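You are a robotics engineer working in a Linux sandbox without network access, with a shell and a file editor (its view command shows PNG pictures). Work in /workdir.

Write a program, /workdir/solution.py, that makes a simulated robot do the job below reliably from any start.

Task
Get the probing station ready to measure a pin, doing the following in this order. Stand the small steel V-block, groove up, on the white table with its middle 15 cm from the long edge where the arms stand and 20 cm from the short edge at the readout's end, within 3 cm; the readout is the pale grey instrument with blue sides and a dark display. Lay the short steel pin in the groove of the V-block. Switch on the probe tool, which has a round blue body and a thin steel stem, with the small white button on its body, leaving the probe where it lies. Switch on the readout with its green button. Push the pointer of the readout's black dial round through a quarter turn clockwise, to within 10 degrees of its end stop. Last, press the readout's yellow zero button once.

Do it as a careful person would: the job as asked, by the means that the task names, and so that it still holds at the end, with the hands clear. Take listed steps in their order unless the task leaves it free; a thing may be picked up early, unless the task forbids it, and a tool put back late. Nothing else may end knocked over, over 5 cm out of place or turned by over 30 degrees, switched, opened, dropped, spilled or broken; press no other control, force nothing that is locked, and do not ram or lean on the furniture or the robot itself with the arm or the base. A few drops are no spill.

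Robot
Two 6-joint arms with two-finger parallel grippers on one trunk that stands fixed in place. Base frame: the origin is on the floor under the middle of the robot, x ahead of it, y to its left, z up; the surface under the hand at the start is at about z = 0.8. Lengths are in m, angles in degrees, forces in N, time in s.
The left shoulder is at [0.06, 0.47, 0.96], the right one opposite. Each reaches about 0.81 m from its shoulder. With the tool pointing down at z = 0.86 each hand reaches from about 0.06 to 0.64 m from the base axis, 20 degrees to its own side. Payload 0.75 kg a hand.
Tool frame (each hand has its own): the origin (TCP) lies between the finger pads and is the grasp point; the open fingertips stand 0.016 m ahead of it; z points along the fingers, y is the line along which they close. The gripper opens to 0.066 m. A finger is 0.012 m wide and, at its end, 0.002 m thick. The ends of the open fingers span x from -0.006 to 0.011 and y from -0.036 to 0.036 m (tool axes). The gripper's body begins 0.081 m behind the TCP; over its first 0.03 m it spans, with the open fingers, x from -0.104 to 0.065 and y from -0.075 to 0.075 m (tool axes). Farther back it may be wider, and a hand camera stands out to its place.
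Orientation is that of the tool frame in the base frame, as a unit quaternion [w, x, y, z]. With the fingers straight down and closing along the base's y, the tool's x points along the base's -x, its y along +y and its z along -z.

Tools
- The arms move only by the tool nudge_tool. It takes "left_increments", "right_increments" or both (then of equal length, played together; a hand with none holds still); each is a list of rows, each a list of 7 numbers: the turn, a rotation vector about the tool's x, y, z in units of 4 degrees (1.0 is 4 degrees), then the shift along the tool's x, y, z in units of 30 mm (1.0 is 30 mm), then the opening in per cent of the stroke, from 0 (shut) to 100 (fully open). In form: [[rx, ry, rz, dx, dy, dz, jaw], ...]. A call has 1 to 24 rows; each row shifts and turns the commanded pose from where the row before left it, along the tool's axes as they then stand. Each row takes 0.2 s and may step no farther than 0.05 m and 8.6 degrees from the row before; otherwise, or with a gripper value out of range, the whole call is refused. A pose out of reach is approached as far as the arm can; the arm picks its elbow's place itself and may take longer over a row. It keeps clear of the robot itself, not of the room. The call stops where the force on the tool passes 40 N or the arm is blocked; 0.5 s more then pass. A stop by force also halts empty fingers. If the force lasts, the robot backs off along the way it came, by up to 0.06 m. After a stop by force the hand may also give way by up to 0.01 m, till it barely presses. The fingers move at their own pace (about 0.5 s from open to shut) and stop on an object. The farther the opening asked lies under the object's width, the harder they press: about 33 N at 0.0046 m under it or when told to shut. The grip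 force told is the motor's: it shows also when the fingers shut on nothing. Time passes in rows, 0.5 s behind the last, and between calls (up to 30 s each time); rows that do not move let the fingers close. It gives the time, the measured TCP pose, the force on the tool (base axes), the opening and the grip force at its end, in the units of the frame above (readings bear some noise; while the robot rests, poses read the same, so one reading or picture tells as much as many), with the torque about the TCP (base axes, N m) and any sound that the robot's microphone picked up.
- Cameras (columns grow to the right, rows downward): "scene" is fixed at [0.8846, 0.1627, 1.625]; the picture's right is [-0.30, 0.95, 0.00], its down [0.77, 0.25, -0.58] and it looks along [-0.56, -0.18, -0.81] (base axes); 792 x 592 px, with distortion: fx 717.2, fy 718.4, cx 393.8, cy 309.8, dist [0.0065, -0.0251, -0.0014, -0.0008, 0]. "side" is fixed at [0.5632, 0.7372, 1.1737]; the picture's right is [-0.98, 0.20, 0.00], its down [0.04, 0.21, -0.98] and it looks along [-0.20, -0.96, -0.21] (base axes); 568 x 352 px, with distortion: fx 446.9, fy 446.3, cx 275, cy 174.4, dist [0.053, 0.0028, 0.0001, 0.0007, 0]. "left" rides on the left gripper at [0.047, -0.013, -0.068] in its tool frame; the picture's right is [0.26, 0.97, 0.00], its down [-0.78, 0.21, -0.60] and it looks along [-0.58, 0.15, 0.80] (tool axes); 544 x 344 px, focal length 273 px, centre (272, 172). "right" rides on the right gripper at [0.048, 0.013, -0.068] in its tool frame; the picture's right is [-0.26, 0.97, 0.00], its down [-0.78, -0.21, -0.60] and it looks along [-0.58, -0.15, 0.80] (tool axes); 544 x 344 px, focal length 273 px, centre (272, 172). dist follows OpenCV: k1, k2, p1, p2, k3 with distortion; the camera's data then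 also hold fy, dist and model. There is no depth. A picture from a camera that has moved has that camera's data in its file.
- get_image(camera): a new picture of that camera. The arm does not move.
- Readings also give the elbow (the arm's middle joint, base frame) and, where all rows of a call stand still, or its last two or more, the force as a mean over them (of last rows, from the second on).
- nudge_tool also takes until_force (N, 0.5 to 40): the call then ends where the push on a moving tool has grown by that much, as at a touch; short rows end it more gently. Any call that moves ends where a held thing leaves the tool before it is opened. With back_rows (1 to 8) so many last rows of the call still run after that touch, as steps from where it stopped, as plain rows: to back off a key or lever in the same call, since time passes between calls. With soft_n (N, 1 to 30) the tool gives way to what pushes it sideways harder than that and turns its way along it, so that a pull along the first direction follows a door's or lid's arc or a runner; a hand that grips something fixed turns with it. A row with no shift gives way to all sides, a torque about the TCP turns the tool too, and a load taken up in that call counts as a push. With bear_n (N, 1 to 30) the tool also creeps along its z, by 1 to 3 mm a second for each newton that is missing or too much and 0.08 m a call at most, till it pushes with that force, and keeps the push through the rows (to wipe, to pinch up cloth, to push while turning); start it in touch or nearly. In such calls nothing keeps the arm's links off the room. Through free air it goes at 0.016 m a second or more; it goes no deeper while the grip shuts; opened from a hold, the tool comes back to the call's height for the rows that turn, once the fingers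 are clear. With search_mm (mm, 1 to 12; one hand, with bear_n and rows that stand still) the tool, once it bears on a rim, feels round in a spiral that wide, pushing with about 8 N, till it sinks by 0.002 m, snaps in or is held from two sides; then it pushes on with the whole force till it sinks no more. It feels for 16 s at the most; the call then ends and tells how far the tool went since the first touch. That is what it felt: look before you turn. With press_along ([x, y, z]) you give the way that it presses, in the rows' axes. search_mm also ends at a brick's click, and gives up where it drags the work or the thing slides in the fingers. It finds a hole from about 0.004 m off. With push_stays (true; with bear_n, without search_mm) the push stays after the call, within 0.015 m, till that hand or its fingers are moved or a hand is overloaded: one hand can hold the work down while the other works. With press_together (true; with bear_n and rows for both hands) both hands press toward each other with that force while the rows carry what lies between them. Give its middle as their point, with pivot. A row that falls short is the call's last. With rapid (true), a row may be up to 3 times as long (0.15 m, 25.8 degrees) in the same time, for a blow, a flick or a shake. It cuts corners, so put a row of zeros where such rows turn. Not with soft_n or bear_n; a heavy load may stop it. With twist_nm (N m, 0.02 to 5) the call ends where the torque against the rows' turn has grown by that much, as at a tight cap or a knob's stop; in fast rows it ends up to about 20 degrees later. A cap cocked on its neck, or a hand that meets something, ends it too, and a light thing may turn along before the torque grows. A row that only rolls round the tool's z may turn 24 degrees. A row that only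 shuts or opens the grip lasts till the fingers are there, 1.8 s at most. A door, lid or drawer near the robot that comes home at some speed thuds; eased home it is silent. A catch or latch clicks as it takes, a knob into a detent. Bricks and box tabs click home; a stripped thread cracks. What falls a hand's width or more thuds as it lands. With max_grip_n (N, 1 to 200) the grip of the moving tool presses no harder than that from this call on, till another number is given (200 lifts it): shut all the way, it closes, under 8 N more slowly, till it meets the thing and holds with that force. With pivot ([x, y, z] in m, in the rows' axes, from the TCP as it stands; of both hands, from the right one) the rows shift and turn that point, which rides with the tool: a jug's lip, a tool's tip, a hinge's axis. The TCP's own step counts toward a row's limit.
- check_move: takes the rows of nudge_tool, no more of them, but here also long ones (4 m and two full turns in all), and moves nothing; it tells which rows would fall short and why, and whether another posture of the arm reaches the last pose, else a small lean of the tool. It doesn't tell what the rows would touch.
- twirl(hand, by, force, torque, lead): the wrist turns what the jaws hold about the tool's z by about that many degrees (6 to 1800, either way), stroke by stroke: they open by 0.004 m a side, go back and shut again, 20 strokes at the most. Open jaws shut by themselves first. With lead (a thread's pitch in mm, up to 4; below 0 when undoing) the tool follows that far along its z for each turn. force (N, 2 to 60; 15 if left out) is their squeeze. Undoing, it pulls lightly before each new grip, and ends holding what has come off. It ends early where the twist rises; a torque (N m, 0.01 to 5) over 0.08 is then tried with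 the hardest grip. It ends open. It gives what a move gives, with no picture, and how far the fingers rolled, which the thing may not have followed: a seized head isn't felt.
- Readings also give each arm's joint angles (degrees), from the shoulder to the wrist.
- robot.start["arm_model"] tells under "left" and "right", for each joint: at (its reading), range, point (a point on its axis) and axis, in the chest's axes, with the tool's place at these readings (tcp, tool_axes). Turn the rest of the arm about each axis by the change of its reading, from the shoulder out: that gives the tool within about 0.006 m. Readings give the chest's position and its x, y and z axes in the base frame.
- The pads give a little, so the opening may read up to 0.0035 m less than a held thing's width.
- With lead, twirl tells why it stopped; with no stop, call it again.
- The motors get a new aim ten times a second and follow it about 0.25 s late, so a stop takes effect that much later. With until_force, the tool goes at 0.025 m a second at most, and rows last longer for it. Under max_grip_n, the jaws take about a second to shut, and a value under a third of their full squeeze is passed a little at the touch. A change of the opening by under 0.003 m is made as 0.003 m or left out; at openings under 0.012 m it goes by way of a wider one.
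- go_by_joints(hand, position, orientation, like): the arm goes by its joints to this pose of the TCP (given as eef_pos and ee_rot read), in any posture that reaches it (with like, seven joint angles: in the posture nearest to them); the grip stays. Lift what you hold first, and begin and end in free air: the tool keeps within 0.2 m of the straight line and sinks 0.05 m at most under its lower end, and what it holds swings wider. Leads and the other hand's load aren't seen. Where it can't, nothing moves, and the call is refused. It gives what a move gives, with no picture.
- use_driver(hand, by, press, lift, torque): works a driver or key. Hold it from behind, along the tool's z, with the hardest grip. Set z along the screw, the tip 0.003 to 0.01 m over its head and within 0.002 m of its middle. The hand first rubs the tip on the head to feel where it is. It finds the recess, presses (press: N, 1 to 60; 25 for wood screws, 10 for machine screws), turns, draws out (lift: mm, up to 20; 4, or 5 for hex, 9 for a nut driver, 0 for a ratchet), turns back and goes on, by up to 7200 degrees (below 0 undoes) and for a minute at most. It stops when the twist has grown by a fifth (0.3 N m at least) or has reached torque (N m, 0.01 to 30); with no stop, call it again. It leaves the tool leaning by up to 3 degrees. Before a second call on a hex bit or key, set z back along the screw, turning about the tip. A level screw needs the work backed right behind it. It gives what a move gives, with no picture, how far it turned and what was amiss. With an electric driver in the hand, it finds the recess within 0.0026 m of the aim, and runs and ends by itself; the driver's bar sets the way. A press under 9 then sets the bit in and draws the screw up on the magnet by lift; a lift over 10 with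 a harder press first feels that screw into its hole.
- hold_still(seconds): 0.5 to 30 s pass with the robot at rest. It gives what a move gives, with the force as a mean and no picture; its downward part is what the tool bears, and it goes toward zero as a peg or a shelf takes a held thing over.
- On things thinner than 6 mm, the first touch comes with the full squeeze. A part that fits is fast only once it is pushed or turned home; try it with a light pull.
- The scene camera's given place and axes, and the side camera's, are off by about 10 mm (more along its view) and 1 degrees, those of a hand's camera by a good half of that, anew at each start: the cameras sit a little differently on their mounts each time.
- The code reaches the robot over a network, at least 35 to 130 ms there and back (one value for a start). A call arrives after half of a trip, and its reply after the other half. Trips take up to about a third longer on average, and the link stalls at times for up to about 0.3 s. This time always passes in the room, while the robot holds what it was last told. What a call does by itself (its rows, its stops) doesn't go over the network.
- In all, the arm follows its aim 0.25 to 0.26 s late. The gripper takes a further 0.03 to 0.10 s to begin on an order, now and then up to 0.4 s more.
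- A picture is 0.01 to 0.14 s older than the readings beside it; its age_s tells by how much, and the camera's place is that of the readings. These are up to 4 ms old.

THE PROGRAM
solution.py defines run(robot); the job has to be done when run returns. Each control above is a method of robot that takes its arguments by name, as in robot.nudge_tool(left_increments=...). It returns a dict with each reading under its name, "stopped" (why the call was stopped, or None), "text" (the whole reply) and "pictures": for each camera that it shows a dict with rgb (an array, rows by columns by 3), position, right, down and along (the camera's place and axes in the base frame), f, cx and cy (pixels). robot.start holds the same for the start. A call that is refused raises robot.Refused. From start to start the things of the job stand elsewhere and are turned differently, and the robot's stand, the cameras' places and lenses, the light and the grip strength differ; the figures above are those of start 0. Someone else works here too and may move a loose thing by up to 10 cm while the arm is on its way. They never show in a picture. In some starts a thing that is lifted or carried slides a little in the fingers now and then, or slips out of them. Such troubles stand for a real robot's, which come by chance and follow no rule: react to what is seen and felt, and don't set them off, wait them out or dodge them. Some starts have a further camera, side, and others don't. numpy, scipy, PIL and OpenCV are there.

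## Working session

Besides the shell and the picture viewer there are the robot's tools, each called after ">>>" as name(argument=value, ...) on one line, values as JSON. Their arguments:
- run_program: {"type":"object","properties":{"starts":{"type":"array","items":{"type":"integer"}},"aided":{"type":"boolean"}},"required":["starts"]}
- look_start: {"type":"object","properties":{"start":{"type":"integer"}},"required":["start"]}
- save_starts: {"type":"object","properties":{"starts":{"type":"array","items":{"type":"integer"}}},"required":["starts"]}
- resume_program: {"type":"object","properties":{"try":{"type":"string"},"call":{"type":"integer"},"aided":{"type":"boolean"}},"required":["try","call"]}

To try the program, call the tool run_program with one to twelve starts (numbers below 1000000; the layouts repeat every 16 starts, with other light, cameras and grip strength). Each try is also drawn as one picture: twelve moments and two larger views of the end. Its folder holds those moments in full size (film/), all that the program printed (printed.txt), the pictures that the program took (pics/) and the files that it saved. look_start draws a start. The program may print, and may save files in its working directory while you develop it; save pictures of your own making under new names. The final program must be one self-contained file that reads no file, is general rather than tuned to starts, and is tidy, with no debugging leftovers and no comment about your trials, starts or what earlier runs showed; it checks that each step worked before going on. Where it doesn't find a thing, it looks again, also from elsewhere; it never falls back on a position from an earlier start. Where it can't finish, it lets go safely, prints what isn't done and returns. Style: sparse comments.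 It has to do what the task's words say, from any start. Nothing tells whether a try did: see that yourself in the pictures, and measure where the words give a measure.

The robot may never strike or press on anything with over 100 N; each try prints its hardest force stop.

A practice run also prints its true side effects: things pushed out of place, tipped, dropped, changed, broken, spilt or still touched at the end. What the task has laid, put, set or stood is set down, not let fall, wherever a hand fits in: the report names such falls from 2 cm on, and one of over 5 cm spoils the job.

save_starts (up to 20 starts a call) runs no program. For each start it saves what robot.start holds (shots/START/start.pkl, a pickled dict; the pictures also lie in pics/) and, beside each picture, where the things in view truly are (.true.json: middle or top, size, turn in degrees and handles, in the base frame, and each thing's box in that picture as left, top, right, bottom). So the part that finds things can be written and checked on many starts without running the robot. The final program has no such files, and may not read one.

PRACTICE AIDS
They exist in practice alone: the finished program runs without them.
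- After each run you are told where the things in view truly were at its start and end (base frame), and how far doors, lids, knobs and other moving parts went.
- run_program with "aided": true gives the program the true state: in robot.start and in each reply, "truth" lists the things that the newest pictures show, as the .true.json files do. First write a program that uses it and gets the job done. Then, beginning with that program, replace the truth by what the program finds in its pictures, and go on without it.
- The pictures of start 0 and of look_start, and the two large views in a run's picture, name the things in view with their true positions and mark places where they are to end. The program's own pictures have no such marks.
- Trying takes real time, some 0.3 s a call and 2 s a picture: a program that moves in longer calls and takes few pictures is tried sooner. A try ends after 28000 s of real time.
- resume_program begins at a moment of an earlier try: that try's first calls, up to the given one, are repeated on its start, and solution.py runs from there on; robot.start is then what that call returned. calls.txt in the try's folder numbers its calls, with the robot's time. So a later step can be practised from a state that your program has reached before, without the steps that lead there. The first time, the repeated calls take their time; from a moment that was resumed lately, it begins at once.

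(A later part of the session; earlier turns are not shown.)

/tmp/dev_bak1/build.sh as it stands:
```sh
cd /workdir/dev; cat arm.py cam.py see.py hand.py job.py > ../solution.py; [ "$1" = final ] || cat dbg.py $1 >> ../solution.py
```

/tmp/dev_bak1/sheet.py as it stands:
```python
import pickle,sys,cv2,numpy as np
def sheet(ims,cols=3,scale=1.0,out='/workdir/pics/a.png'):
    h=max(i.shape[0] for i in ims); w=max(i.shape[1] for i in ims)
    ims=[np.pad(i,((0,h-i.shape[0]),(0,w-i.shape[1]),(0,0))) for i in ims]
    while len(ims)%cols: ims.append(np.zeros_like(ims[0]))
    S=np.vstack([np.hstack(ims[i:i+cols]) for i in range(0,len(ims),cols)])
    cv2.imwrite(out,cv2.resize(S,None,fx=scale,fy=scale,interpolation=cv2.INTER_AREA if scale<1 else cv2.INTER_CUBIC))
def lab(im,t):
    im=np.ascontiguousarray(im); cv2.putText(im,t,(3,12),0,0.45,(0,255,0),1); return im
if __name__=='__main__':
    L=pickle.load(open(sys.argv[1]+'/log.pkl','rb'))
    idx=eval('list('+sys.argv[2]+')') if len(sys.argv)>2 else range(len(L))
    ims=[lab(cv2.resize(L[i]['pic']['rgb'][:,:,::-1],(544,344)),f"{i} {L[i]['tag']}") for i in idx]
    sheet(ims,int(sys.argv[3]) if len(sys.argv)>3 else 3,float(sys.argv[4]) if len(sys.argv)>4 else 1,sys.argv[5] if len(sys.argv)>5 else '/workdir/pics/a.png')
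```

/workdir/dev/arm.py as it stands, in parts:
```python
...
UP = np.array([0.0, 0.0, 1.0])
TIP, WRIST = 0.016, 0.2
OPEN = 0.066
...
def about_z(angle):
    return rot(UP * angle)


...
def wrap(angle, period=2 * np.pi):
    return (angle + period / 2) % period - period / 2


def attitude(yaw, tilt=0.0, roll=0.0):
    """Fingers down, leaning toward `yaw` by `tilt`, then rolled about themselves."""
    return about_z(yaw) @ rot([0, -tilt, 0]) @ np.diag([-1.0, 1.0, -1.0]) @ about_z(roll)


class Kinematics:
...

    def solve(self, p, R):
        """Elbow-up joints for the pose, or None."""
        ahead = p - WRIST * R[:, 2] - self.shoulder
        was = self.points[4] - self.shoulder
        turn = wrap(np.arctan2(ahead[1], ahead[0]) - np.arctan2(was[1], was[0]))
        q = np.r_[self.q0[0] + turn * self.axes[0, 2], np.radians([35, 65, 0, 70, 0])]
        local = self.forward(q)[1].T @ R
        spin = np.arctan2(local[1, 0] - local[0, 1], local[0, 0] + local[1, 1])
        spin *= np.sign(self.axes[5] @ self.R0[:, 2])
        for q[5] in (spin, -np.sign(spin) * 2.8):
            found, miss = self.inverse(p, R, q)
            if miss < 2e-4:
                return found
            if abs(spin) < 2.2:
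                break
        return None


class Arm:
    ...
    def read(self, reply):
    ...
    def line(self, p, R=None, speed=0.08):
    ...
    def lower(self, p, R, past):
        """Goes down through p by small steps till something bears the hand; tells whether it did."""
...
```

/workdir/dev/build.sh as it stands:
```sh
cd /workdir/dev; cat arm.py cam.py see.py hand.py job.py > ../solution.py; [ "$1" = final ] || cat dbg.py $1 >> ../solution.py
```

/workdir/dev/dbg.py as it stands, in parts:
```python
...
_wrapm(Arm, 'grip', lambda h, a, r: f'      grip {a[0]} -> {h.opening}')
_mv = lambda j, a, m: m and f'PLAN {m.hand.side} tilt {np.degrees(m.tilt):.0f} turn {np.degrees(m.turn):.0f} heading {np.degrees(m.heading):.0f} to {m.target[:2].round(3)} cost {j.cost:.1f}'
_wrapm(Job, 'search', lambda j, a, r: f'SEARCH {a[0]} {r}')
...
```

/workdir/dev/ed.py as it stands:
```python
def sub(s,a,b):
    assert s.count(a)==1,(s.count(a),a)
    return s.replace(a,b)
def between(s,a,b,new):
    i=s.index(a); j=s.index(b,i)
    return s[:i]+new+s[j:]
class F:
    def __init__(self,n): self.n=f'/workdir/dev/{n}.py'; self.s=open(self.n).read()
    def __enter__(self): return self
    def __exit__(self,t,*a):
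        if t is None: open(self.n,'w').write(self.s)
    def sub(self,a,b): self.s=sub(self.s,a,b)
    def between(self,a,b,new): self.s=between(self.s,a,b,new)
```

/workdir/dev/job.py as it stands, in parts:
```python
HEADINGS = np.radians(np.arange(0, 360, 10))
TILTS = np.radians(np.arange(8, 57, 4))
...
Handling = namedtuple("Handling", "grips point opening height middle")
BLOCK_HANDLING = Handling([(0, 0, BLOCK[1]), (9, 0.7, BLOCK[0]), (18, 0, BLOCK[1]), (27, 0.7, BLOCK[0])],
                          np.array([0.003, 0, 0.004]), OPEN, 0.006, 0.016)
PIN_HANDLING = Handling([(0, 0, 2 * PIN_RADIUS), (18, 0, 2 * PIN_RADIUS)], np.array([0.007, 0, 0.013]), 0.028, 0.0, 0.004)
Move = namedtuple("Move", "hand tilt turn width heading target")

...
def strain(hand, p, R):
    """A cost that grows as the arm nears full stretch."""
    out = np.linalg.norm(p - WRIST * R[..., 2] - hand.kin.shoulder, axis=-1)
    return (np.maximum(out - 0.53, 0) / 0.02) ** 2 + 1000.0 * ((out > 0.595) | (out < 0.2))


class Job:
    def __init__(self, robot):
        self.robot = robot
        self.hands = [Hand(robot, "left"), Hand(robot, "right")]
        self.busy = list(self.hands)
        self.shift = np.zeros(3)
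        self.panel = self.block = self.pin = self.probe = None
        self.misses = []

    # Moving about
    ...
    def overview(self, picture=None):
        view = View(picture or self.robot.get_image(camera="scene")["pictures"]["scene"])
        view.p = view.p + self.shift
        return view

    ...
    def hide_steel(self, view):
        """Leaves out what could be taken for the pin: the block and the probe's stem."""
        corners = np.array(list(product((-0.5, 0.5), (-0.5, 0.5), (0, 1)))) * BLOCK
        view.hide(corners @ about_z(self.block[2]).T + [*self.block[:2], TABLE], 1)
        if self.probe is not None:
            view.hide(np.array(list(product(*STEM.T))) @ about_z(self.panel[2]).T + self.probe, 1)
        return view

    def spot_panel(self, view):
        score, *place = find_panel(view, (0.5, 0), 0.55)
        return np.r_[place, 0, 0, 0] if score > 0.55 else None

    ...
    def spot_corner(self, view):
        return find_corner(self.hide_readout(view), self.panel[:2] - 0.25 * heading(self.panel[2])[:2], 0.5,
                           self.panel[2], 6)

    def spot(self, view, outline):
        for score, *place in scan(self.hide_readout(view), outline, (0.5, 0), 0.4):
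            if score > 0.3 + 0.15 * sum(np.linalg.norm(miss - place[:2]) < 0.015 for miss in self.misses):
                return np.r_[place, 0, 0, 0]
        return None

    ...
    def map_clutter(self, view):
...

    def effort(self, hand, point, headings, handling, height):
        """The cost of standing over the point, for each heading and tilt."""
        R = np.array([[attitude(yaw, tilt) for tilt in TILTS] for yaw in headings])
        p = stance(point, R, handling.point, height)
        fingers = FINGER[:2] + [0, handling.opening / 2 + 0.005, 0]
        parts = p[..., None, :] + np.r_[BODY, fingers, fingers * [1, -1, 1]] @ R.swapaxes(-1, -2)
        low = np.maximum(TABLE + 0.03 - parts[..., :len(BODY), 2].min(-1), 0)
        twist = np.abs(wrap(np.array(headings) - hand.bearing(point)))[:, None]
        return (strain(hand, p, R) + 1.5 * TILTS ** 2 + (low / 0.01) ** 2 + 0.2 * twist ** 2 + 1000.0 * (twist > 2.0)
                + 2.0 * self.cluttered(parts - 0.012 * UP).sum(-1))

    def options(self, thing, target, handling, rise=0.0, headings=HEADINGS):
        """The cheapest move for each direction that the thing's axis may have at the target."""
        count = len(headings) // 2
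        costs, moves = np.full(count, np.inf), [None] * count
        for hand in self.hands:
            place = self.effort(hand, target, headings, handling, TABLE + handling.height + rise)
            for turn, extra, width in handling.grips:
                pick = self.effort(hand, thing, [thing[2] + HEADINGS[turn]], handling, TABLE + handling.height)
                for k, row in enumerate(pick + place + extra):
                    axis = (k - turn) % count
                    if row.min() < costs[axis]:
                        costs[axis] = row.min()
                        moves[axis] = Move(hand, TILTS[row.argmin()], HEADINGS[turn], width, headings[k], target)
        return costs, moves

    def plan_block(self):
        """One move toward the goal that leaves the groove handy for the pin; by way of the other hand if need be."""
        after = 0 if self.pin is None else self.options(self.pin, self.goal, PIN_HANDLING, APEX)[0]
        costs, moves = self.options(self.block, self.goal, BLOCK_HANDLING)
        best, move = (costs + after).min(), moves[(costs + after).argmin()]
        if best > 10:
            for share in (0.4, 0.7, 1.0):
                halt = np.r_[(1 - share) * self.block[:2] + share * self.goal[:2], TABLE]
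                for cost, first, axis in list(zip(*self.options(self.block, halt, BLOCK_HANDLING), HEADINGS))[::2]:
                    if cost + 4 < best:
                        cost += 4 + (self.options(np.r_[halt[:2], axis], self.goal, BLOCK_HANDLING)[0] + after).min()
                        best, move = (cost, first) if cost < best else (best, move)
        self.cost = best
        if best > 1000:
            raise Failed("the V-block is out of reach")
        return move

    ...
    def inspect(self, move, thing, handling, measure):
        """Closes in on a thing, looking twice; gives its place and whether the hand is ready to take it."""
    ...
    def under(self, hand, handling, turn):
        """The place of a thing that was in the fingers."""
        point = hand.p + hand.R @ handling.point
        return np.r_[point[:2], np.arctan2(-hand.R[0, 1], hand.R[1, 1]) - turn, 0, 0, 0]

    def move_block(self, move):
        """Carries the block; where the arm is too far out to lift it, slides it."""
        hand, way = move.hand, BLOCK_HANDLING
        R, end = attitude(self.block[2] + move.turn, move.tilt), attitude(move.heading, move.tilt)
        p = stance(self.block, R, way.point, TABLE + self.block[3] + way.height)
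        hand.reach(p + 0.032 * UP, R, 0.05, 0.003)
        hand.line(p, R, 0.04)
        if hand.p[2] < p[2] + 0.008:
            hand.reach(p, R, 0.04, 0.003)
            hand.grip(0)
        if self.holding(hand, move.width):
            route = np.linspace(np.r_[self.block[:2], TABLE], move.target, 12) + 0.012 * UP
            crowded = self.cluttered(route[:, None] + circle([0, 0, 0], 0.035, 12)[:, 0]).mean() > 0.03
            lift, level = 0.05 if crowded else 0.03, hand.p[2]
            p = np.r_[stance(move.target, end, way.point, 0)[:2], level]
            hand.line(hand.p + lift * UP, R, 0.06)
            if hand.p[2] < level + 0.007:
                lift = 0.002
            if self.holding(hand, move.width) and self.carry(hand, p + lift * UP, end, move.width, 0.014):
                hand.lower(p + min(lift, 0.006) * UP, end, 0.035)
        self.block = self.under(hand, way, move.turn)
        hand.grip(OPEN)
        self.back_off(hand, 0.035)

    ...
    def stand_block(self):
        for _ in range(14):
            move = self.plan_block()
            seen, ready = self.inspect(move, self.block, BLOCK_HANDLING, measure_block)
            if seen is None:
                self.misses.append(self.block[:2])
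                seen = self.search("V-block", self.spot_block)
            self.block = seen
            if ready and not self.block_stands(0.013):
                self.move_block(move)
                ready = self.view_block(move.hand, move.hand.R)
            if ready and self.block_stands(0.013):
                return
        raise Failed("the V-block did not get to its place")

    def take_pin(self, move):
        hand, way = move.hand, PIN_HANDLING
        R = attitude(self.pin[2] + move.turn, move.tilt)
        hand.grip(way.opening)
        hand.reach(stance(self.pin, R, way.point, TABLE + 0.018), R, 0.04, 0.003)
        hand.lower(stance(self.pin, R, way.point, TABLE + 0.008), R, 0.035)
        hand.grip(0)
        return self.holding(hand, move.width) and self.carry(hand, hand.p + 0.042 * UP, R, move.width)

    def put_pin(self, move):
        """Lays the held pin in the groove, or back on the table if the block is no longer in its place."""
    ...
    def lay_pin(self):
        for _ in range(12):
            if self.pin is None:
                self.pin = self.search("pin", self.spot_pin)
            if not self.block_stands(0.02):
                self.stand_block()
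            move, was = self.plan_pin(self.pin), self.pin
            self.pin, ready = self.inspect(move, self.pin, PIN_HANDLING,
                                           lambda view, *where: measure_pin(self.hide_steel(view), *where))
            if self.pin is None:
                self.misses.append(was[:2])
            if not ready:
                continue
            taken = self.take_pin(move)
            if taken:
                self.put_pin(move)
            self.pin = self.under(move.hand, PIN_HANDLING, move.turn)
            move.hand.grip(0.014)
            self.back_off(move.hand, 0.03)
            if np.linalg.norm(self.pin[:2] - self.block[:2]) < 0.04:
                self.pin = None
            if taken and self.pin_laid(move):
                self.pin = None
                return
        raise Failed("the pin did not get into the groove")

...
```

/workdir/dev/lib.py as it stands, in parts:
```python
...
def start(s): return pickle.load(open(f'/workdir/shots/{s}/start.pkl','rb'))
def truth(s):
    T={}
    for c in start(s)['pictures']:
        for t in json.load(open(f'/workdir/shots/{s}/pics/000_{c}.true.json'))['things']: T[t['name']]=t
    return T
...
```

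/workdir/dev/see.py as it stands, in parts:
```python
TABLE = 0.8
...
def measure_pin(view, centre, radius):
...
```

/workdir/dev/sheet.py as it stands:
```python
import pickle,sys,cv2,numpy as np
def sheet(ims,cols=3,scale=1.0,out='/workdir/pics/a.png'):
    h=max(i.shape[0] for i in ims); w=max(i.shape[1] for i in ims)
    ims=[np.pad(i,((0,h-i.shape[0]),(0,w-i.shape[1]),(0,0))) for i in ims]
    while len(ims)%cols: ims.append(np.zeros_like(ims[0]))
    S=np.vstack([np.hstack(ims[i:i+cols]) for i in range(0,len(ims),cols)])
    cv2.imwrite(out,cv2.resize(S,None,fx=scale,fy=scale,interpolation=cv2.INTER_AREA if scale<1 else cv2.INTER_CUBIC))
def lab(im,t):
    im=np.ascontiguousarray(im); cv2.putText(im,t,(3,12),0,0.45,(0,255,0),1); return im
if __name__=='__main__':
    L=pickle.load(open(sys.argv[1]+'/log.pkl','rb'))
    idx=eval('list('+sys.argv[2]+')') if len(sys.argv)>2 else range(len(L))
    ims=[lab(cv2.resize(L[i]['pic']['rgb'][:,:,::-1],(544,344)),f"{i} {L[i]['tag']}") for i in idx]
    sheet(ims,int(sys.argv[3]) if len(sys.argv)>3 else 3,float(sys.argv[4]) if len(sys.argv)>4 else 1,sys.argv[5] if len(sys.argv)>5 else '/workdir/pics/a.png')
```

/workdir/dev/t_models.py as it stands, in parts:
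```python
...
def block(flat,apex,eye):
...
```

>>> run_program(starts=[23,21,37,39,53,55], aided=true)

```text
start 23: the program ran to its end; ended at 41 s after 31 calls; force stops 0; side effects: none; picture: runs/019_start23/film.png
truly, at the start (base frame, m): vee block middle [0.647, -0.059, 0.816], turned -36.0 degrees; table readout end top [0.608, -0.071, 0.8], turned -45.0 degrees; steel dowel pin middle [0.544, -0.092, 0.804], turned -45.0 degrees; probe power button middle [0.521, 0.224, 0.865], slid to -0.0 (shut 0.0, open 0.002); readout power button middle [0.605, 0.31, 0.918], slid to -0.0 (shut 0.0, open 0.002); readout mode dial middle [0.689, 0.233, 0.924], turned to 0.0 degrees (shut 0.0, open 90.0); readout zero button middle [0.639, 0.276, 0.918], slid to -0.0 (shut 0.0, open 0.002); probe roller middle [0.407, 0.11, 0.832], turned to -0.0 degrees (shut 0.0, open 360.0); probe tool middle [0.468, 0.171, 0.832], turned -45.0 degrees
truly, at the end (base frame, m): vee block middle [0.647, -0.059, 0.816], turned -36.0 degrees; table readout end top [0.608, -0.071, 0.8], turned -45.0 degrees; steel dowel pin middle [0.544, -0.092, 0.804], turned -45.0 degrees; probe power button middle [0.521, 0.224, 0.865], slid to -0.0 (shut 0.0, open 0.002); readout power button middle [0.605, 0.31, 0.918], slid to -0.0 (shut 0.0, open 0.002); readout mode dial middle [0.689, 0.233, 0.924], turned to 90.0 degrees (shut 0.0, open 90.0); readout zero button middle [0.639, 0.276, 0.918], slid to -0.0 (shut 0.0, open 0.002); probe readout middle [0.679, 0.283, 0.857], turned -45.0 degrees; probe tool middle [0.468, 0.171, 0.832], turned -45.0 degrees; probe roller middle [0.407, 0.11, 0.832], turned to -0.0 degrees (shut 0.0, open 360.0); probe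 readout cord middle [0.745, 0.462, 0.814]
truly, parts that move: probe power button slides from 0 (shut) to 2 (open) mm: -0 at the start, -0 to -0 on the way, -0 at the end; readout power button slides from 0 (shut) to 2 (open) mm: -0 at the start, -0 to -0 on the way, -0 at the end; readout mode dial turns from 0 (shut) to 90 (open) degrees: 0 at the start, 0 to 90 on the way, 90 at the end; readout zero button slides from 0 (shut) to 2 (open) mm: -0 at the start, -0 to -0 on the way, -0 at the end; probe roller turns from 0 (shut) to 360 (open) degrees: -0 at the start, -0 to -0 on the way, -0 at the end
stops 0 looks 3 plans 0 ['DONE turn_dial t=40.8']

start 21: the program ran to its end; ended at 42 s after 31 calls; force stops 0; side effects: none; picture: runs/019_start21/film.png
truly, at the start (base frame, m): vee block middle [0.58, 0.054, 0.816], turned -97.0 degrees; table readout end top [0.608, -0.071, 0.8], turned -45.0 degrees; steel dowel pin middle [0.544, -0.092, 0.804], turned -45.0 degrees; probe power button middle [0.521, 0.224, 0.865], slid to -0.0 (shut 0.0, open 0.002); readout power button middle [0.605, 0.31, 0.918], slid to -0.0 (shut 0.0, open 0.002); readout mode dial middle [0.689, 0.233, 0.924], turned to 0.0 degrees (shut 0.0, open 90.0); readout zero button middle [0.639, 0.276, 0.918], slid to -0.0 (shut 0.0, open 0.002); probe roller middle [0.407, 0.11, 0.832], turned to -0.0 degrees (shut 0.0, open 360.0); probe tool middle [0.468, 0.171, 0.832], turned -45.0 degrees
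truly, at the end (base frame, m): vee block middle [0.58, 0.054, 0.816], turned -97.0 degrees; table readout end top [0.608, -0.071, 0.8], turned -45.0 degrees; steel dowel pin middle [0.544, -0.092, 0.804], turned -45.0 degrees; probe power button middle [0.521, 0.224, 0.865], slid to -0.0 (shut 0.0, open 0.002); readout power button middle [0.605, 0.31, 0.918], slid to -0.0 (shut 0.0, open 0.002); readout mode dial middle [0.689, 0.233, 0.924], turned to 90.0 degrees (shut 0.0, open 90.0); readout zero button middle [0.639, 0.276, 0.918], slid to -0.0 (shut 0.0, open 0.002); probe readout middle [0.679, 0.283, 0.857], turned -45.0 degrees; probe tool middle [0.468, 0.171, 0.832], turned -45.0 degrees; probe roller middle [0.407, 0.11, 0.832], turned to -0.0 degrees (shut 0.0, open 360.0)
truly, parts that move: probe power button slides from 0 (shut) to 2 (open) mm: -0 at the start, -0 to -0 on the way, -0 at the end; readout power button slides from 0 (shut) to 2 (open) mm: -0 at the start, -0 to -0 on the way, -0 at the end; readout mode dial turns from 0 (shut) to 90 (open) degrees: 0 at the start, 0 to 90 on the way, 90 at the end; readout zero button slides from 0 (shut) to 2 (open) mm: -0 at the start, -0 to -0 on the way, -0 at the end; probe roller turns from 0 (shut) to 360 (open) degrees: -0 at the start, -0 to -0 on the way, -0 at the end
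stops 0 looks 3 plans 0 ['DONE turn_dial t=42.1']

start 37: the program ran to its end; ended at 42 s after 31 calls; force stops 0; side effects: none; picture: runs/019_start37/film.png
truly, at the start (base frame, m): vee block middle [0.58, 0.054, 0.816], turned -97.0 degrees; table readout end top [0.608, -0.071, 0.8], turned -45.0 degrees; steel dowel pin middle [0.544, -0.092, 0.804], turned -45.0 degrees; probe power button middle [0.521, 0.224, 0.865], slid to -0.0 (shut 0.0, open 0.002); readout power button middle [0.605, 0.31, 0.918], slid to -0.0 (shut 0.0, open 0.002); readout mode dial middle [0.689, 0.233, 0.924], turned to 0.0 degrees (shut 0.0, open 90.0); readout zero button middle [0.639, 0.276, 0.918], slid to -0.0 (shut 0.0, open 0.002); probe roller middle [0.407, 0.11, 0.832], turned to -0.0 degrees (shut 0.0, open 360.0); probe tool middle [0.468, 0.171, 0.832], turned -45.0 degrees
truly, at the end (base frame, m): vee block middle [0.58, 0.054, 0.816], turned -97.0 degrees; table readout end top [0.608, -0.071, 0.8], turned -45.0 degrees; steel dowel pin middle [0.544, -0.092, 0.804], turned -45.0 degrees; probe power button middle [0.521, 0.224, 0.865], slid to -0.0 (shut 0.0, open 0.002); readout power button middle [0.605, 0.31, 0.918], slid to -0.0 (shut 0.0, open 0.002); readout mode dial middle [0.689, 0.233, 0.924], turned to 90.0 degrees (shut 0.0, open 90.0); readout zero button middle [0.639, 0.276, 0.918], slid to -0.0 (shut 0.0, open 0.002); probe readout middle [0.679, 0.283, 0.857], turned -45.0 degrees; probe tool middle [0.468, 0.171, 0.832], turned -45.0 degrees; probe roller middle [0.407, 0.11, 0.832], turned to -0.0 degrees (shut 0.0, open 360.0); probe readout cord middle [0.745, 0.462, 0.814]; probe readout plug middle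 [0.805, 0.508, 0.878], turned -45.0 degrees; bench supply switch middle [0.866, 0.569, 0.944], turned to 90.0 degrees (shut 0.0, open 90.0)
truly, parts that move: probe power button slides from 0 (shut) to 2 (open) mm: -0 at the start, -0 to -0 on the way, -0 at the end; readout power button slides from 0 (shut) to 2 (open) mm: -0 at the start, -0 to -0 on the way, -0 at the end; readout mode dial turns from 0 (shut) to 90 (open) degrees: 0 at the start, 0 to 90 on the way, 90 at the end; readout zero button slides from 0 (shut) to 2 (open) mm: -0 at the start, -0 to -0 on the way, -0 at the end; probe roller turns from 0 (shut) to 360 (open) degrees: -0 at the start, -0 to -0 on the way, -0 at the end; bench supply switch turns from 0 (shut) to 90 (open) degrees: 90 at the start, 90 to 90 on the way, 90 at the end
stops 0 looks 3 plans 0 ['DONE turn_dial t=42.1']

start 39: the program ran to its end; ended at 58 s after 42 calls; force stops 0; side effects: none; picture: runs/019_start39/film.png
truly, at the start (base frame, m): vee block middle [0.647, -0.059, 0.816], turned -36.0 degrees; table readout end top [0.608, -0.071, 0.8], turned -45.0 degrees; steel dowel pin middle [0.544, -0.092, 0.804], turned -45.0 degrees; probe power button middle [0.521, 0.224, 0.865], slid to -0.0 (shut 0.0, open 0.002); readout power button middle [0.605, 0.31, 0.918], slid to -0.0 (shut 0.0, open 0.002); readout mode dial middle [0.689, 0.233, 0.924], turned to 0.0 degrees (shut 0.0, open 90.0); readout zero button middle [0.639, 0.276, 0.918], slid to -0.0 (shut 0.0, open 0.002); probe roller middle [0.407, 0.11, 0.832], turned to -0.0 degrees (shut 0.0, open 360.0); probe tool middle [0.468, 0.171, 0.832], turned -45.0 degrees
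truly, at the end (base frame, m): vee block middle [0.647, -0.059, 0.816], turned -36.0 degrees; table readout end top [0.608, -0.071, 0.8], turned -45.0 degrees; steel dowel pin middle [0.544, -0.092, 0.804], turned -45.0 degrees; probe power button middle [0.521, 0.224, 0.865], slid to -0.0 (shut 0.0, open 0.002); readout power button middle [0.605, 0.31, 0.918], slid to -0.0 (shut 0.0, open 0.002); readout mode dial middle [0.689, 0.233, 0.924], turned to 90.0 degrees (shut 0.0, open 90.0); readout zero button middle [0.639, 0.276, 0.918], slid to -0.0 (shut 0.0, open 0.002); probe readout middle [0.679, 0.283, 0.857], turned -45.0 degrees; probe tool middle [0.468, 0.171, 0.832], turned -45.0 degrees; probe roller middle [0.407, 0.11, 0.832], turned to -0.0 degrees (shut 0.0, open 360.0); probe readout cord middle [0.745, 0.462, 0.814]; probe readout plug middle [0.805, 0.508, 0.878], turned -45.0 degrees; bench supply switch middle [0.866, 0.569, 0.944], turned to 90.0 degrees (shut 0.0, open 90.0); eraser middle [0.615, -0.191, 0.806], turned -45.0 degrees
truly, parts that move: probe power button slides from 0 (shut) to 2 (open) mm: -0 at the start, -0 to -0 on the way, -0 at the end; readout power button slides from 0 (shut) to 2 (open) mm: -0 at the start, -0 to -0 on the way, -0 at the end; readout mode dial turns from 0 (shut) to 90 (open) degrees: 0 at the start, 0 to 90 on the way, 90 at the end; readout zero button slides from 0 (shut) to 2 (open) mm: -0 at the start, -0 to -0 on the way, -0 at the end; probe roller turns from 0 (shut) to 360 (open) degrees: -0 at the start, -0 to -0 on the way, -0 at the end; bench supply switch turns from 0 (shut) to 90 (open) degrees: 90 at the start, 90 to 90 on the way, 90 at the end
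stops 0 looks 4 plans 0 ['DONE turn_dial t=57.6']

start 53: the program ran to its end; ended at 40 s after 29 calls; force stops 0; side effects: none; picture: runs/019_start53/film.png
truly, at the start (base frame, m): vee block middle [0.58, 0.054, 0.816], turned -97.0 degrees; table readout end top [0.608, -0.071, 0.8], turned -45.0 degrees; steel dowel pin middle [0.544, -0.092, 0.804], turned -45.0 degrees; probe power button middle [0.521, 0.224, 0.865], slid to -0.0 (shut 0.0, open 0.002); readout power button middle [0.605, 0.31, 0.918], slid to -0.0 (shut 0.0, open 0.002); readout mode dial middle [0.689, 0.233, 0.924], turned to 0.0 degrees (shut 0.0, open 90.0); readout zero button middle [0.639, 0.276, 0.918], slid to -0.0 (shut 0.0, open 0.002); probe roller middle [0.407, 0.11, 0.832], turned to -0.0 degrees (shut 0.0, open 360.0); probe tool middle [0.468, 0.171, 0.832], turned -45.0 degrees
truly, at the end (base frame, m): vee block middle [0.58, 0.054, 0.816], turned -97.0 degrees; table readout end top [0.608, -0.071, 0.8], turned -45.0 degrees; steel dowel pin middle [0.544, -0.092, 0.804], turned -45.0 degrees; readout power button middle [0.605, 0.31, 0.918], slid to -0.0 (shut 0.0, open 0.002); readout mode dial middle [0.689, 0.233, 0.924], turned to 90.0 degrees (shut 0.0, open 90.0); readout zero button middle [0.639, 0.276, 0.918], slid to -0.0 (shut 0.0, open 0.002); probe readout middle [0.679, 0.283, 0.857], turned -45.0 degrees; probe tool middle [0.468, 0.171, 0.832], turned -45.0 degrees; probe readout cord middle [0.745, 0.462, 0.814]; probe readout plug middle [0.805, 0.508, 0.878], turned -45.0 degrees; bench supply switch middle [0.866, 0.569, 0.944], turned to 90.0 degrees (shut 0.0, open 90.0)
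truly, parts that move: probe power button slides from 0 (shut) to 2 (open) mm: -0 at the start, -0 to -0 on the way, -0 at the end; readout power button slides from 0 (shut) to 2 (open) mm: -0 at the start, -0 to -0 on the way, -0 at the end; readout mode dial turns from 0 (shut) to 90 (open) degrees: 0 at the start, 0 to 90 on the way, 90 at the end; readout zero button slides from 0 (shut) to 2 (open) mm: -0 at the start, -0 to -0 on the way, -0 at the end; probe roller turns from 0 (shut) to 360 (open) degrees: -0 at the start, -0 to -0 on the way, -0 at the end; bench supply switch turns from 0 (shut) to 90 (open) degrees: 90 at the start, 90 to 90 on the way, 90 at the end
stops 0 looks 3 plans 0 ['DONE turn_dial t=39.5']

start 55: the program ran to its end; ended at 38 s after 29 calls; force stops 0; side effects: none; picture: runs/019_start55/film.png
truly, at the start (base frame, m): vee block middle [0.647, -0.059, 0.816], turned -36.0 degrees; table readout end top [0.608, -0.071, 0.8], turned -45.0 degrees; steel dowel pin middle [0.544, -0.092, 0.804], turned -45.0 degrees; probe power button middle [0.521, 0.224, 0.865], slid to -0.0 (shut 0.0, open 0.002); readout power button middle [0.605, 0.31, 0.918], slid to -0.0 (shut 0.0, open 0.002); readout mode dial middle [0.689, 0.233, 0.924], turned to 0.0 degrees (shut 0.0, open 90.0); readout zero button middle [0.639, 0.276, 0.918], slid to -0.0 (shut 0.0, open 0.002); probe roller middle [0.407, 0.11, 0.832], turned to -0.0 degrees (shut 0.0, open 360.0); probe tool middle [0.468, 0.171, 0.832], turned -45.0 degrees
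truly, at the end (base frame, m): vee block middle [0.647, -0.059, 0.816], turned -36.0 degrees; table readout end top [0.608, -0.071, 0.8], turned -45.0 degrees; steel dowel pin middle [0.544, -0.092, 0.804], turned -45.0 degrees; readout power button middle [0.605, 0.31, 0.918], slid to -0.0 (shut 0.0, open 0.002); readout mode dial middle [0.689, 0.233, 0.924], turned to 90.0 degrees (shut 0.0, open 90.0); readout zero button middle [0.639, 0.276, 0.918], slid to -0.0 (shut 0.0, open 0.002); probe readout middle [0.679, 0.283, 0.857], turned -45.0 degrees; probe tool middle [0.468, 0.171, 0.832], turned -45.0 degrees; probe roller middle [0.407, 0.11, 0.832], turned to -0.0 degrees (shut 0.0, open 360.0); probe readout cord middle [0.745, 0.462, 0.814]; probe readout plug middle [0.805, 0.508, 0.878], turned -45.0 degrees; bench supply switch middle [0.866, 0.569, 0.944], turned to 90.0 degrees (shut 0.0, open 90.0)
truly, parts that move: probe power button slides from 0 (shut) to 2 (open) mm: -0 at the start, -0 to -0 on the way, -0 at the end; readout power button slides from 0 (shut) to 2 (open) mm: -0 at the start, -0 to -0 on the way, -0 at the end; readout mode dial turns from 0 (shut) to 90 (open) degrees: 0 at the start, 0 to 90 on the way, 90 at the end; readout zero button slides from 0 (shut) to 2 (open) mm: -0 at the start, -0 to -0 on the way, -0 at the end; probe roller turns from 0 (shut) to 360 (open) degrees: -0 at the start, -0 to -0 on the way, -0 at the end; bench supply switch turns from 0 (shut) to 90 (open) degrees: 90 at the start, 90 to 90 on the way, 90 at the end
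stops 0 looks 3 plans 0 ['DONE turn_dial t=38.3']
```

```bash
cd /workdir; cat > dev/pushes.sh <<'E'
r=$1; shift
for s in "$@"; do echo "== $s $(grep FACE runs/0${r}_start$s/trace.txt)"; grep "push \|dial_angle" runs/0${r}_start$s/trace.txt | sed 's/ *push //; s/nose//; s/  */ /g; s/\[ /[/g; s/\. / /g; s/\.\]/]/g' | tr '\n' ';' ; echo; done
E
sh dev/pushes.sh 19 23 21 37 39 53 55
```

```text
== 23 FACE left tilt 58 heading -35 y-up -0.12
 dial_angle #1 1 0.548;[0 0] [-7 -13.5 21.1];[0 0] [-8.9 -8.1 20.7];[0 1] [-11.4 -4.3 20.7];[1 1] [-13.7 -1.9 21 ];[2 2] [-9.8 0.8 19.5];[1 1] [-9.4 6.3 18.1] CLICK;[1 1] [-10.7 7.8 18.7];[2 2] [-10.6 8.2 18.8];[3 2] [-10.6 8.1 19 ];[4 2] [-10.1 7.7 18.7];[4 3] [-10 7.7 18.6];[5 4] [-10 7.7 18.6];[6 4] [-9.9 7.8 18.6];[7 5] [-9.9 8 18.6];[7 5] [-4 11.5 18.5] CLICK; dial_angle #2 90 0.468;
== 21 FACE left tilt 58 heading -30 y-up -0.12
 dial_angle #1 1 0.615;[0 0] [-8.9 -14.9 17.4];[1 1] [-8.4 -14.7 18.1];[2 1] [-8.2 -14.5 18.2];[3 2] [-8 -14 18.5];[3 2] [-7.9 -12.8 18.9];[3 3] [-6.7 -7.2 18.3];[2 2] [-10.4 1 18.2] CLICK;[2 3] [-12.4 3.8 18.3];[3 3] [-12.2 5 18.5];[3 3] [-10.3 6.6 18.2];[3 3] [-6.8 9.2 17.6] CLICK;[2 3] [-6.5 10.4 16.6];[3 4] [-6.5 10 17.5];[4 4] [-6.6 11.5 16.1];[5 4] [-6.7 10.8 17.5]; dial_angle #2 90 0.532;
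== 37 FACE left tilt 58 heading -35 y-up -0.12
 dial_angle #1 1 0.665;[0 0] [-7.6 -17.3 21 ];[1 1] [-8.1 -15.2 21.3];[1 2] [-8.1 -15.3 21.4];[1 3] [-7.6 -14.5 20.4];[2 3] [-6.6 -8.9 15.7];[1 3] [-10.4 -0.1 17.9] CLICK;[1 3] [-12.8 4.4 17.9];[2 3] [-13.7 6.2 18 ];[3 3] [-9.3 7.9 18.5];[3 3] [-6.6 12 17.3] CLICK;[2 2] [-6.4 11.6 17.7];[3 2] [-6.3 11.4 18.1];[4 2] [-6.7 10.3 19.2];[5 2] [-6.8 9.8 20.2];[6 3] [-6.6 10.2 19.5]; dial_angle #2 91 0.647;
== 39 FACE left tilt 58 heading -35 y-up -0.12
 dial_angle #1 1 0.554;[0 0] [-6.6 -12.6 20.4];[0 0] [-10.1 -6.4 19.1];[0 1] [-13.8 -3.2 19.8];[2 1] [-13.8 -3 20 ];[3 2] [-13.9 -2.9 19.8];[4 3] [-14.3 -2.5 17.5];[5 3] [-4.3 2.5 17.3] CLICK; dial_angle #2 46 0.715;[0 0] [-11.2 5.8 20.2];[0 -0] [-10.7 7.7 20.2];[1 -0] [-10.7 7.8 18.7];[1 0] [-10.7 8 18.5];[2 1] [-10.6 8.2 18.5];[3 1] [-10.6 8.3 18.5];[4 1] [-10.4 8.1 19.1];[5 2] [-9.2 7.7 20.7];[5 2] [-6 10.9 17.4];[5 2] [-4.7 11.1 19.9] CLICK; dial_angle #3 90 0.505;
== 53 FACE left tilt 58 heading -30 y-up -0.12
 dial_angle #1 1 0.636;[0 0] [-11.1 -14.5 14.3];[2 1] [-4.8 -11.8 18.8];[1 1] [-10.5 1.8 18.8] CLICK;[1 1] [-12.4 3.8 18.8];[1 1] [-12.7 4.4 18.8];[2 2] [-12.7 4.6 19 ];[3 2] [-12.6 4.7 18.9];[4 3] [-12.2 5.1 18.7];[4 3] [-11.9 5.2 18.6];[5 4] [-7.2 8.4 17.8] CLICK;[4 3] [-6.9 10.5 16.8];[4 4] [-6.9 10.2 19 ];[5 4] [-6.8 10.4 19.1]; dial_angle #2 90 0.616;
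== 55 FACE left tilt 58 heading -40 y-up -0.12
 dial_angle #1 1 0.624;[0 0] [-7.7 -14.3 19.2];[1 0] [-7.8 -10.3 18.9];[1 0] [-10.1 -4.4 19 ];[1 0] [-11.5 0.3 19.8];[1 0] [-13.6 3.1 19.7];[2 1] [-10 5.7 19.6] CLICK;[1 1] [-11.2 7.3 21.8];[2 1] [-10.8 7.5 19.8];[3 2] [-10.4 8.4 19.5];[4 2] [-10.1 8.1 19.3];[4 2] [-9.9 8.3 19.2];[5 3] [-9.3 8.8 19.4];[6 3] [-5.3 10.6 19.5] CLICK; dial_angle #2 91 0.597;
```

```bash
cd /workdir; export OMP_NUM_THREADS=1; cat > /tmp/e.py <<'E'
exec(open('/workdir/dev/ed.py').read())
with F('arm') as f:
    f.sub('''    def solve(self, p, R):''','''    def pitch(self, wrist):
        """The shoulder's angle, elbow up, for places of the wrist."""
        upper, fore = self.points[2] - self.shoulder, self.points[4] - self.points[2]
        out, length = np.linalg.norm(wrist - self.shoulder, axis=-1), np.linalg.norm(upper)
        bend = np.arccos(np.clip((length ** 2 + out ** 2 - fore @ fore) / (2 * length * out), -1, 1))
        lean = np.arctan2(upper @ np.cross(self.axes[1], UP), upper[2])
        return np.arccos((wrist - self.shoulder)[..., 2] / out) - bend - lean + self.q0[1]

    def solve(self, p, R):''')
with F('job') as f:
    f.sub('''    out = np.linalg.norm(p - WRIST * R[..., 2] - hand.kin.shoulder, axis=-1)
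    return (np.maximum(out - 0.53, 0) / 0.02) ** 2 + 1000.0 * ((out > 0.595) | (out < 0.2))''',
'''    wrist = p - WRIST * R[..., 2]
    out = np.linalg.norm(wrist - hand.kin.shoulder, axis=-1)
    beyond = (out > 0.595) | (out < 0.2) | (hand.kin.pitch(wrist) > hand.kin.limits[1, 1] - 0.035)
    return (np.maximum(out - 0.53, 0) / 0.02) ** 2 + 1000.0 * beyond''')
    f.sub('''PIN_HANDLING = Handling(''','''BLOCK_DRAGGING = Handling([((turn + skew) % 36, extra + 5 + 2 * abs(skew), width)
                           for (turn, extra, width), skew in product(BLOCK_HANDLING.grips, (-1, 0, 1))],
                          np.array([-0.008, 0, 0.02]), OPEN, 0.012, 0.016)
PIN_HANDLING = Handling(''')
    f.sub('"hand tilt turn width heading target"','"hand way tilt turn width heading target"')
    f.sub('moves[axis] = Move(hand, TILTS[row.argmin()], HEADINGS[turn], width, headings[k], target)','moves[axis] = Move(hand, way, TILTS[row.argmin()], HEADINGS[turn], width, headings[k], target)')
    f.sub('''            for share in (0.4, 0.7, 1.0):
''','''            for way, share in product((BLOCK_HANDLING, BLOCK_DRAGGING), (0.4, 0.7, 1.0)):
''')
    f.sub('list(zip(*self.options(self.block, halt, BLOCK_HANDLING), HEADINGS))','list(zip(*self.options(self.block, halt, way), HEADINGS))')
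    f.sub('by way of the other hand if need be','in two moves if need be')
    f.s=f.s.replace('handling','way')
    f.sub('def inspect(self, move, thing, way, measure):','def inspect(self, move, thing, measure):')
    f.sub('move.tilt), way, distance)','move.tilt), move.way, distance)')
    f.sub('self.inspect(move, self.block, BLOCK_HANDLING, measure_block)','self.inspect(move, self.block, measure_block)')
    f.sub('''self.inspect(move, self.pin, PIN_HANDLING,
                                           lambda view, *where: measure_pin(self.hide_steel(view), *where))''','''self.inspect(move, self.pin, lambda view, *at: measure_pin(self.hide_steel(view), *at))''')
    f.sub('''    def under(self, hand, way, turn):
        """The place of a thing that was in the fingers."""
        point = hand.p + hand.R @ way.point
        return np.r_[point[:2], np.arctan2(-hand.R[0, 1], hand.R[1, 1]) - turn, 0, 0, 0]''','''    def under(self, move):
        """The place of a thing that was in the fingers."""
        p, R = move.hand.p, move.hand.R
        return np.r_[(p + R @ move.way.point)[:2], np.arctan2(-R[0, 1], R[1, 1]) - move.turn, 0, 0, 0]''')
    f.sub('self.under(hand, way, move.turn)','self.under(move)')
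    f.sub('self.under(move.hand, PIN_HANDLING, move.turn)','self.under(move)')
    f.sub('hand, way = move.hand, BLOCK_HANDLING','hand, way = move.hand, move.way')
    f.s=f.s.replace('hand, way = move.hand, PIN_HANDLING','hand, way = move.hand, move.way')
    f.sub('''            hand.line(hand.p + lift * UP, R, 0.06)
            if hand.p[2] < level + 0.007:''','''            if way is BLOCK_HANDLING:
                hand.line(hand.p + lift * UP, R, 0.06)
            if hand.p[2] < level + 0.007:''')
E
python3 /tmp/e.py; grep -n "way" dev/job.py | head -60; sed -i "s/f'PLAN {m.hand.side} tilt/f'PLAN {\"DRAG \" if m.way is BLOCK_DRAGGING else \"\"}{m.hand.side} tilt/" dev/dbg.py; cat dev/t_plan.py dev/lib.py
```

```text
9:# the fingers' opening on the way in; the height of the fingertips over the table.
17:Move = namedtuple("Move", "hand way tilt turn width heading target")
180:    def effort(self, hand, point, headings, way, height):
183:        p = stance(point, R, way.point, height)
184:        fingers = FINGER[:2] + [0, way.opening / 2 + 0.005, 0]
191:    def options(self, thing, target, way, rise=0.0, headings=HEADINGS):
196:            place = self.effort(hand, target, headings, way, TABLE + way.height + rise)
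197:            for turn, extra, width in way.grips:
198:                pick = self.effort(hand, thing, [thing[2] + HEADINGS[turn]], way, TABLE + way.height)
203:                        moves[axis] = Move(hand, way, TILTS[row.argmin()], HEADINGS[turn], width, headings[k], target)
212:            for way, share in product((BLOCK_HANDLING, BLOCK_DRAGGING), (0.4, 0.7, 1.0)):
214:                for cost, first, axis in list(zip(*self.options(self.block, halt, way), HEADINGS))[::2]:
233:    def hover(self, hand, thing, R, way, distance):
235:        point = np.r_[thing[:2], TABLE + way.middle]
244:            view = self.hover(move.hand, thing, attitude(yaw + move.turn, move.tilt), move.way, distance)
269:        return np.r_[(p + R @ move.way.point)[:2], np.arctan2(-R[0, 1], R[1, 1]) - move.turn, 0, 0, 0]
273:        hand, way = move.hand, move.way
275:        p = stance(self.block, R, way.point, TABLE + self.block[3] + way.height)
285:            p = np.r_[stance(move.target, end, way.point, 0)[:2], level]
286:            if way is BLOCK_HANDLING:
323:        hand, way = move.hand, move.way
325:        hand.grip(way.opening)
326:        hand.reach(stance(self.pin, R, way.point, TABLE + 0.018), R, 0.04, 0.003)
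327:        hand.lower(stance(self.pin, R, way.point, TABLE + 0.008), R, 0.035)
333:        hand, way = move.hand, move.way
335:        held = way.point + list(product((-0.026, 0.026), (-0.004, 0.004), (-0.006, 0.003)))
337:            p = stance(self.block, R, way.point, TABLE + 0.049) - short * heading(move.heading)
347:            if self.carry(hand, stance(self.pin, R, way.point, TABLE + 0.045), R, move.width):
348:                hand.lower(stance(self.pin, R, way.point, TABLE + 0.012), R, 0.035)
352:        p = stance(seen, R, way.point, TABLE + seen[3] + APEX + 0.009)
exec(open('/workdir/dev/lib.py').read())
import time
class Rb:
    def __init__(s,n): s.start=start(n)
for s in eval(sys.argv[1]):
    j=Job(Rb(s)); pic=j.robot.start['pictures']['scene']; T=truth(s)
    j.panel=j.spot_panel(j.overview(pic)); c,yaw,_=j.spot_corner(j.overview(pic))
    d=np.array(T['readout mode dial']['centre']); ct=d+about_z(round(yaw/(np.pi/4))*np.pi/4)@[0.23-0.652,0.28-0.078,0]; ct[2]=0.8
    j.shift=ct-c; j.panel[:2]+=j.shift[:2]; j.goal=ct+about_z(yaw)@[0.15,-0.2,0]
    j.block=j.spot(j.overview(pic),block_outline); j.pin=j.spot(j.overview(pic),pin_outline); j.map_clutter(j.overview(pic))
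    t0=time.time(); m=j.plan_block(); D=np.degrees
    out=f"{s} shift {(j.shift[:2]*1000).round()} blk {((j.block[:2]-T['vee block']['centre'][:2])*1000).round()} pin {j.pin is not None and ((j.pin[:2]-T['steel dowel pin']['centre'][:2])*1000).round()} | "
    while True:
        out+=f"{m.hand.side} t{D(m.tilt):.0f} turn{D(m.turn):.0f} h{D(m.heading):.0f} c{j.cost:.1f} {'' if m.target is j.goal else m.target[:2].round(2)}| "
        j.block=np.r_[m.target[:2],m.heading-m.turn,0,0,0]
        if m.target is j.goal: break
        m=j.plan_block()
    m=j.plan_pin(); out+=f"PIN {m.hand.side} t{D(m.tilt):.0f} h{D(m.heading):.0f} c{j.cost:.1f} "
    h,R=j.face_panel(); out+=f"| panel {h.side} h{D(np.arctan2(R[1,2],R[0,2])-j.panel[2]):.0f} t{D(np.arccos(-R[2,2])):.0f} y{D(np.arcsin(R[2,1])):.0f} {D(h.kin.solve(j.on_panel(np.zeros(3))-R@HEEL,R)).round()} {time.time()-t0:.1f}s"
    print(out,flush=True)
import sys,pickle,json,os
sys.path.insert(0,'/workdir/dev')
for f in ('arm','cam','see','hand','job'):
    if os.path.exists(f'/workdir/dev/{f}.py'): exec(compile(open(f'/workdir/dev/{f}.py').read(),f,'exec'))
from sheet import sheet,lab
np.set_printoptions(precision=4, suppress=True, linewidth=200)
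def qmat(q): return Rotation.from_quat([q[1],q[2],q[3],q[0]]).as_matrix()
def start(s): return pickle.load(open(f'/workdir/shots/{s}/start.pkl','rb'))
def truth(s):
    T={}
    for c in start(s)['pictures']:
        for t in json.load(open(f'/workdir/shots/{s}/pics/000_{c}.true.json'))['things']: T[t['name']]=t
    return T
def draw(view,edges,box=None,s=3,g=0.7,col=(0,0,255),size=None):
    px=view.project(edges[:,0])
    if box is None:
        c=(px.min(0)+px.max(0))/2; r=max((px.max(0)-px.min(0)).max()/2*1.25,12)
        box=(c[0]-r,c[1]-r,2*r,2*r)
    if size: s=size/box[2]
    M=np.array([[s,0,-box[0]*s],[0,s,-box[1]*s]],float)
    im=cv2.warpAffine((255*(view.rgb[:,:,::-1]/255)**g).astype(np.uint8),M,(int(round(box[2]*s)),int(round(box[3]*s))),flags=cv2.INTER_CUBIC)
    for p in px: cv2.circle(im,tuple(int(v) for v in np.clip((p-box[:2])*s*8,-1e5,1e5)),8,col,-1,cv2.LINE_AA,3)
    return im
```

```bash
cd /workdir; export OMP_NUM_THREADS=1; cat > /tmp/e.py <<'E'
exec(open('/workdir/dev/ed.py').read())
with F('job') as f:
    f.sub('''        self.misses = []
''','''        self.misses, self.fumbles = [], []
''')
    f.sub('''                pick = self.effort(hand, thing, [thing[2] + HEADINGS[turn]], way, TABLE + way.height)
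''','''                yaw = thing[2] + HEADINGS[turn]
                pick = self.effort(hand, thing, [yaw], way, TABLE + way.height)
                pick += 3 * sum(move.hand is hand and move.way is way and abs(wrap(was - yaw)) < 0.3
                                for move, was in self.fumbles)
''')
    f.sub('''                hand.lower(p + min(lift, 0.006) * UP, end, 0.035)
        self.block = self.under(move)''','''                hand.lower(p + min(lift, 0.006) * UP, end, 0.035)
        else:
            self.fumbles.append((move, self.block[2] + move.turn))
        self.block = self.under(move)''')
    f.sub('''                self.put_pin(move)
            self.pin''','''                self.put_pin(move)
            else:
                self.fumbles.append((move, self.pin[2] + move.turn))
            self.pin''')
E
python3 /tmp/e.py; cat > dev/t_far.py <<'E'
exec(open('/workdir/dev/lib.py').read())
import time
class Rb:
    def __init__(s,n): s.start=start(n)
s=int(sys.argv[1])
j=Job(Rb(s)); pic=j.robot.start['pictures']['scene']; T=truth(s)
j.panel=j.spot_panel(j.overview(pic)); c,yaw,_=j.spot_corner(j.overview(pic))
d=np.array(T['readout mode dial']['centre']); ct=d+about_z(round(yaw/(np.pi/4))*np.pi/4)@[0.23-0.652,0.28-0.078,0]; ct[2]=0.8
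j.shift=ct-c; j.panel[:2]+=j.shift[:2]; j.goal=ct+about_z(yaw)@[0.15,-0.2,0]
j.block=j.spot(j.overview(pic),block_outline); j.pin=j.spot(j.overview(pic),pin_outline); j.map_clutter(j.overview(pic))
k=j.hands[0].kin; R=attitude(0,0.7);p=k.shoulder*[1,1,0]+[0.7,0,0.82]
for h in j.hands:
    k=h.kin;p=k.shoulder*[1,1,0]+[0.7,0,0.82]; print(np.degrees(k.solve(p,R)[1]),np.degrees(k.pitch(p-WRIST*R[:,2])))
for y in (0.02,-0.06,-0.14):
  for x in (0.6,0.63,0.66,0.69,0.72):
    out=f'{x} {y}: ';t0=time.time()
    for a in (-5,15,40,65):
        j.block=np.r_[x,y,np.radians(a),0,0,0]
        try:
            m=j.plan_block(); out+=f"{'D' if m.way is BLOCK_DRAGGING else 'C'}{m.hand.side[0]} t{np.degrees(m.tilt):.0f} c{j.cost:.0f} | "
        except Failed: out+='--- | '
    print(out,round((time.time()-t0)/4,1),flush=True)
E
python3 dev/t_far.py 21
```

```text
58.30048775248513 58.20817141636609
58.287116655461055 58.2319150743672
0.6 0.02: Cl t48 c17 | Dr t52 c20 | Cl t40 c10 | Cl t48 c10 |  0.5
0.63 0.02: Dl t52 c22 | Dr t52 c25 | Cl t48 c16 | Cl t48 c14 |  0.5
0.66 0.02: Dl t52 c27 | --- | Dl t52 c27 | Dl t48 c23 |  0.8
0.69 0.02: --- | --- | Dl t56 c42 | Dl t56 c39 |  0.7
0.72 0.02: --- | --- | --- | --- |  0.7
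0.6 -0.06: Cr t48 c10 | Cr t44 c5 | Cr t44 c4 | Cr t44 c8 |  0.1
0.63 -0.06: Cr t52 c17 | Cr t48 c8 | Cr t44 c6 | Cr t44 c15 |  0.3
0.66 -0.06: Dr t52 c24 | Cr t48 c13 | Cr t48 c13 | Cr t56 c24 |  0.4
0.69 -0.06: --- | Dr t52 c23 | Cr t56 c21 | Dr t52 c31 |  0.6
0.72 -0.06: --- | --- | Dr t56 c33 | --- |  0.6
0.6 -0.14: Cr t40 c6 | Cr t44 c6 | Cr t44 c8 | Cr t40 c6 |  0.1
0.63 -0.14: Cr t44 c9 | Cr t44 c6 | Cr t44 c6 | Cr t44 c7 |  0.1
0.66 -0.14: Cr t44 c11 | Cr t44 c7 | Cr t44 c8 | Cr t44 c11 |  0.2
0.69 -0.14: Cr t48 c16 | Cr t48 c16 | Cr t48 c14 | Dr t48 c22 |  0.5
0.72 -0.14: Dr t52 c28 | Cr t48 c24 | Dr t48 c23 | Dr t52 c30 |  0.6
```

```bash
cd /workdir; sh dev/build.sh; wc -l solution.py
```

```text
1400 solution.py
```

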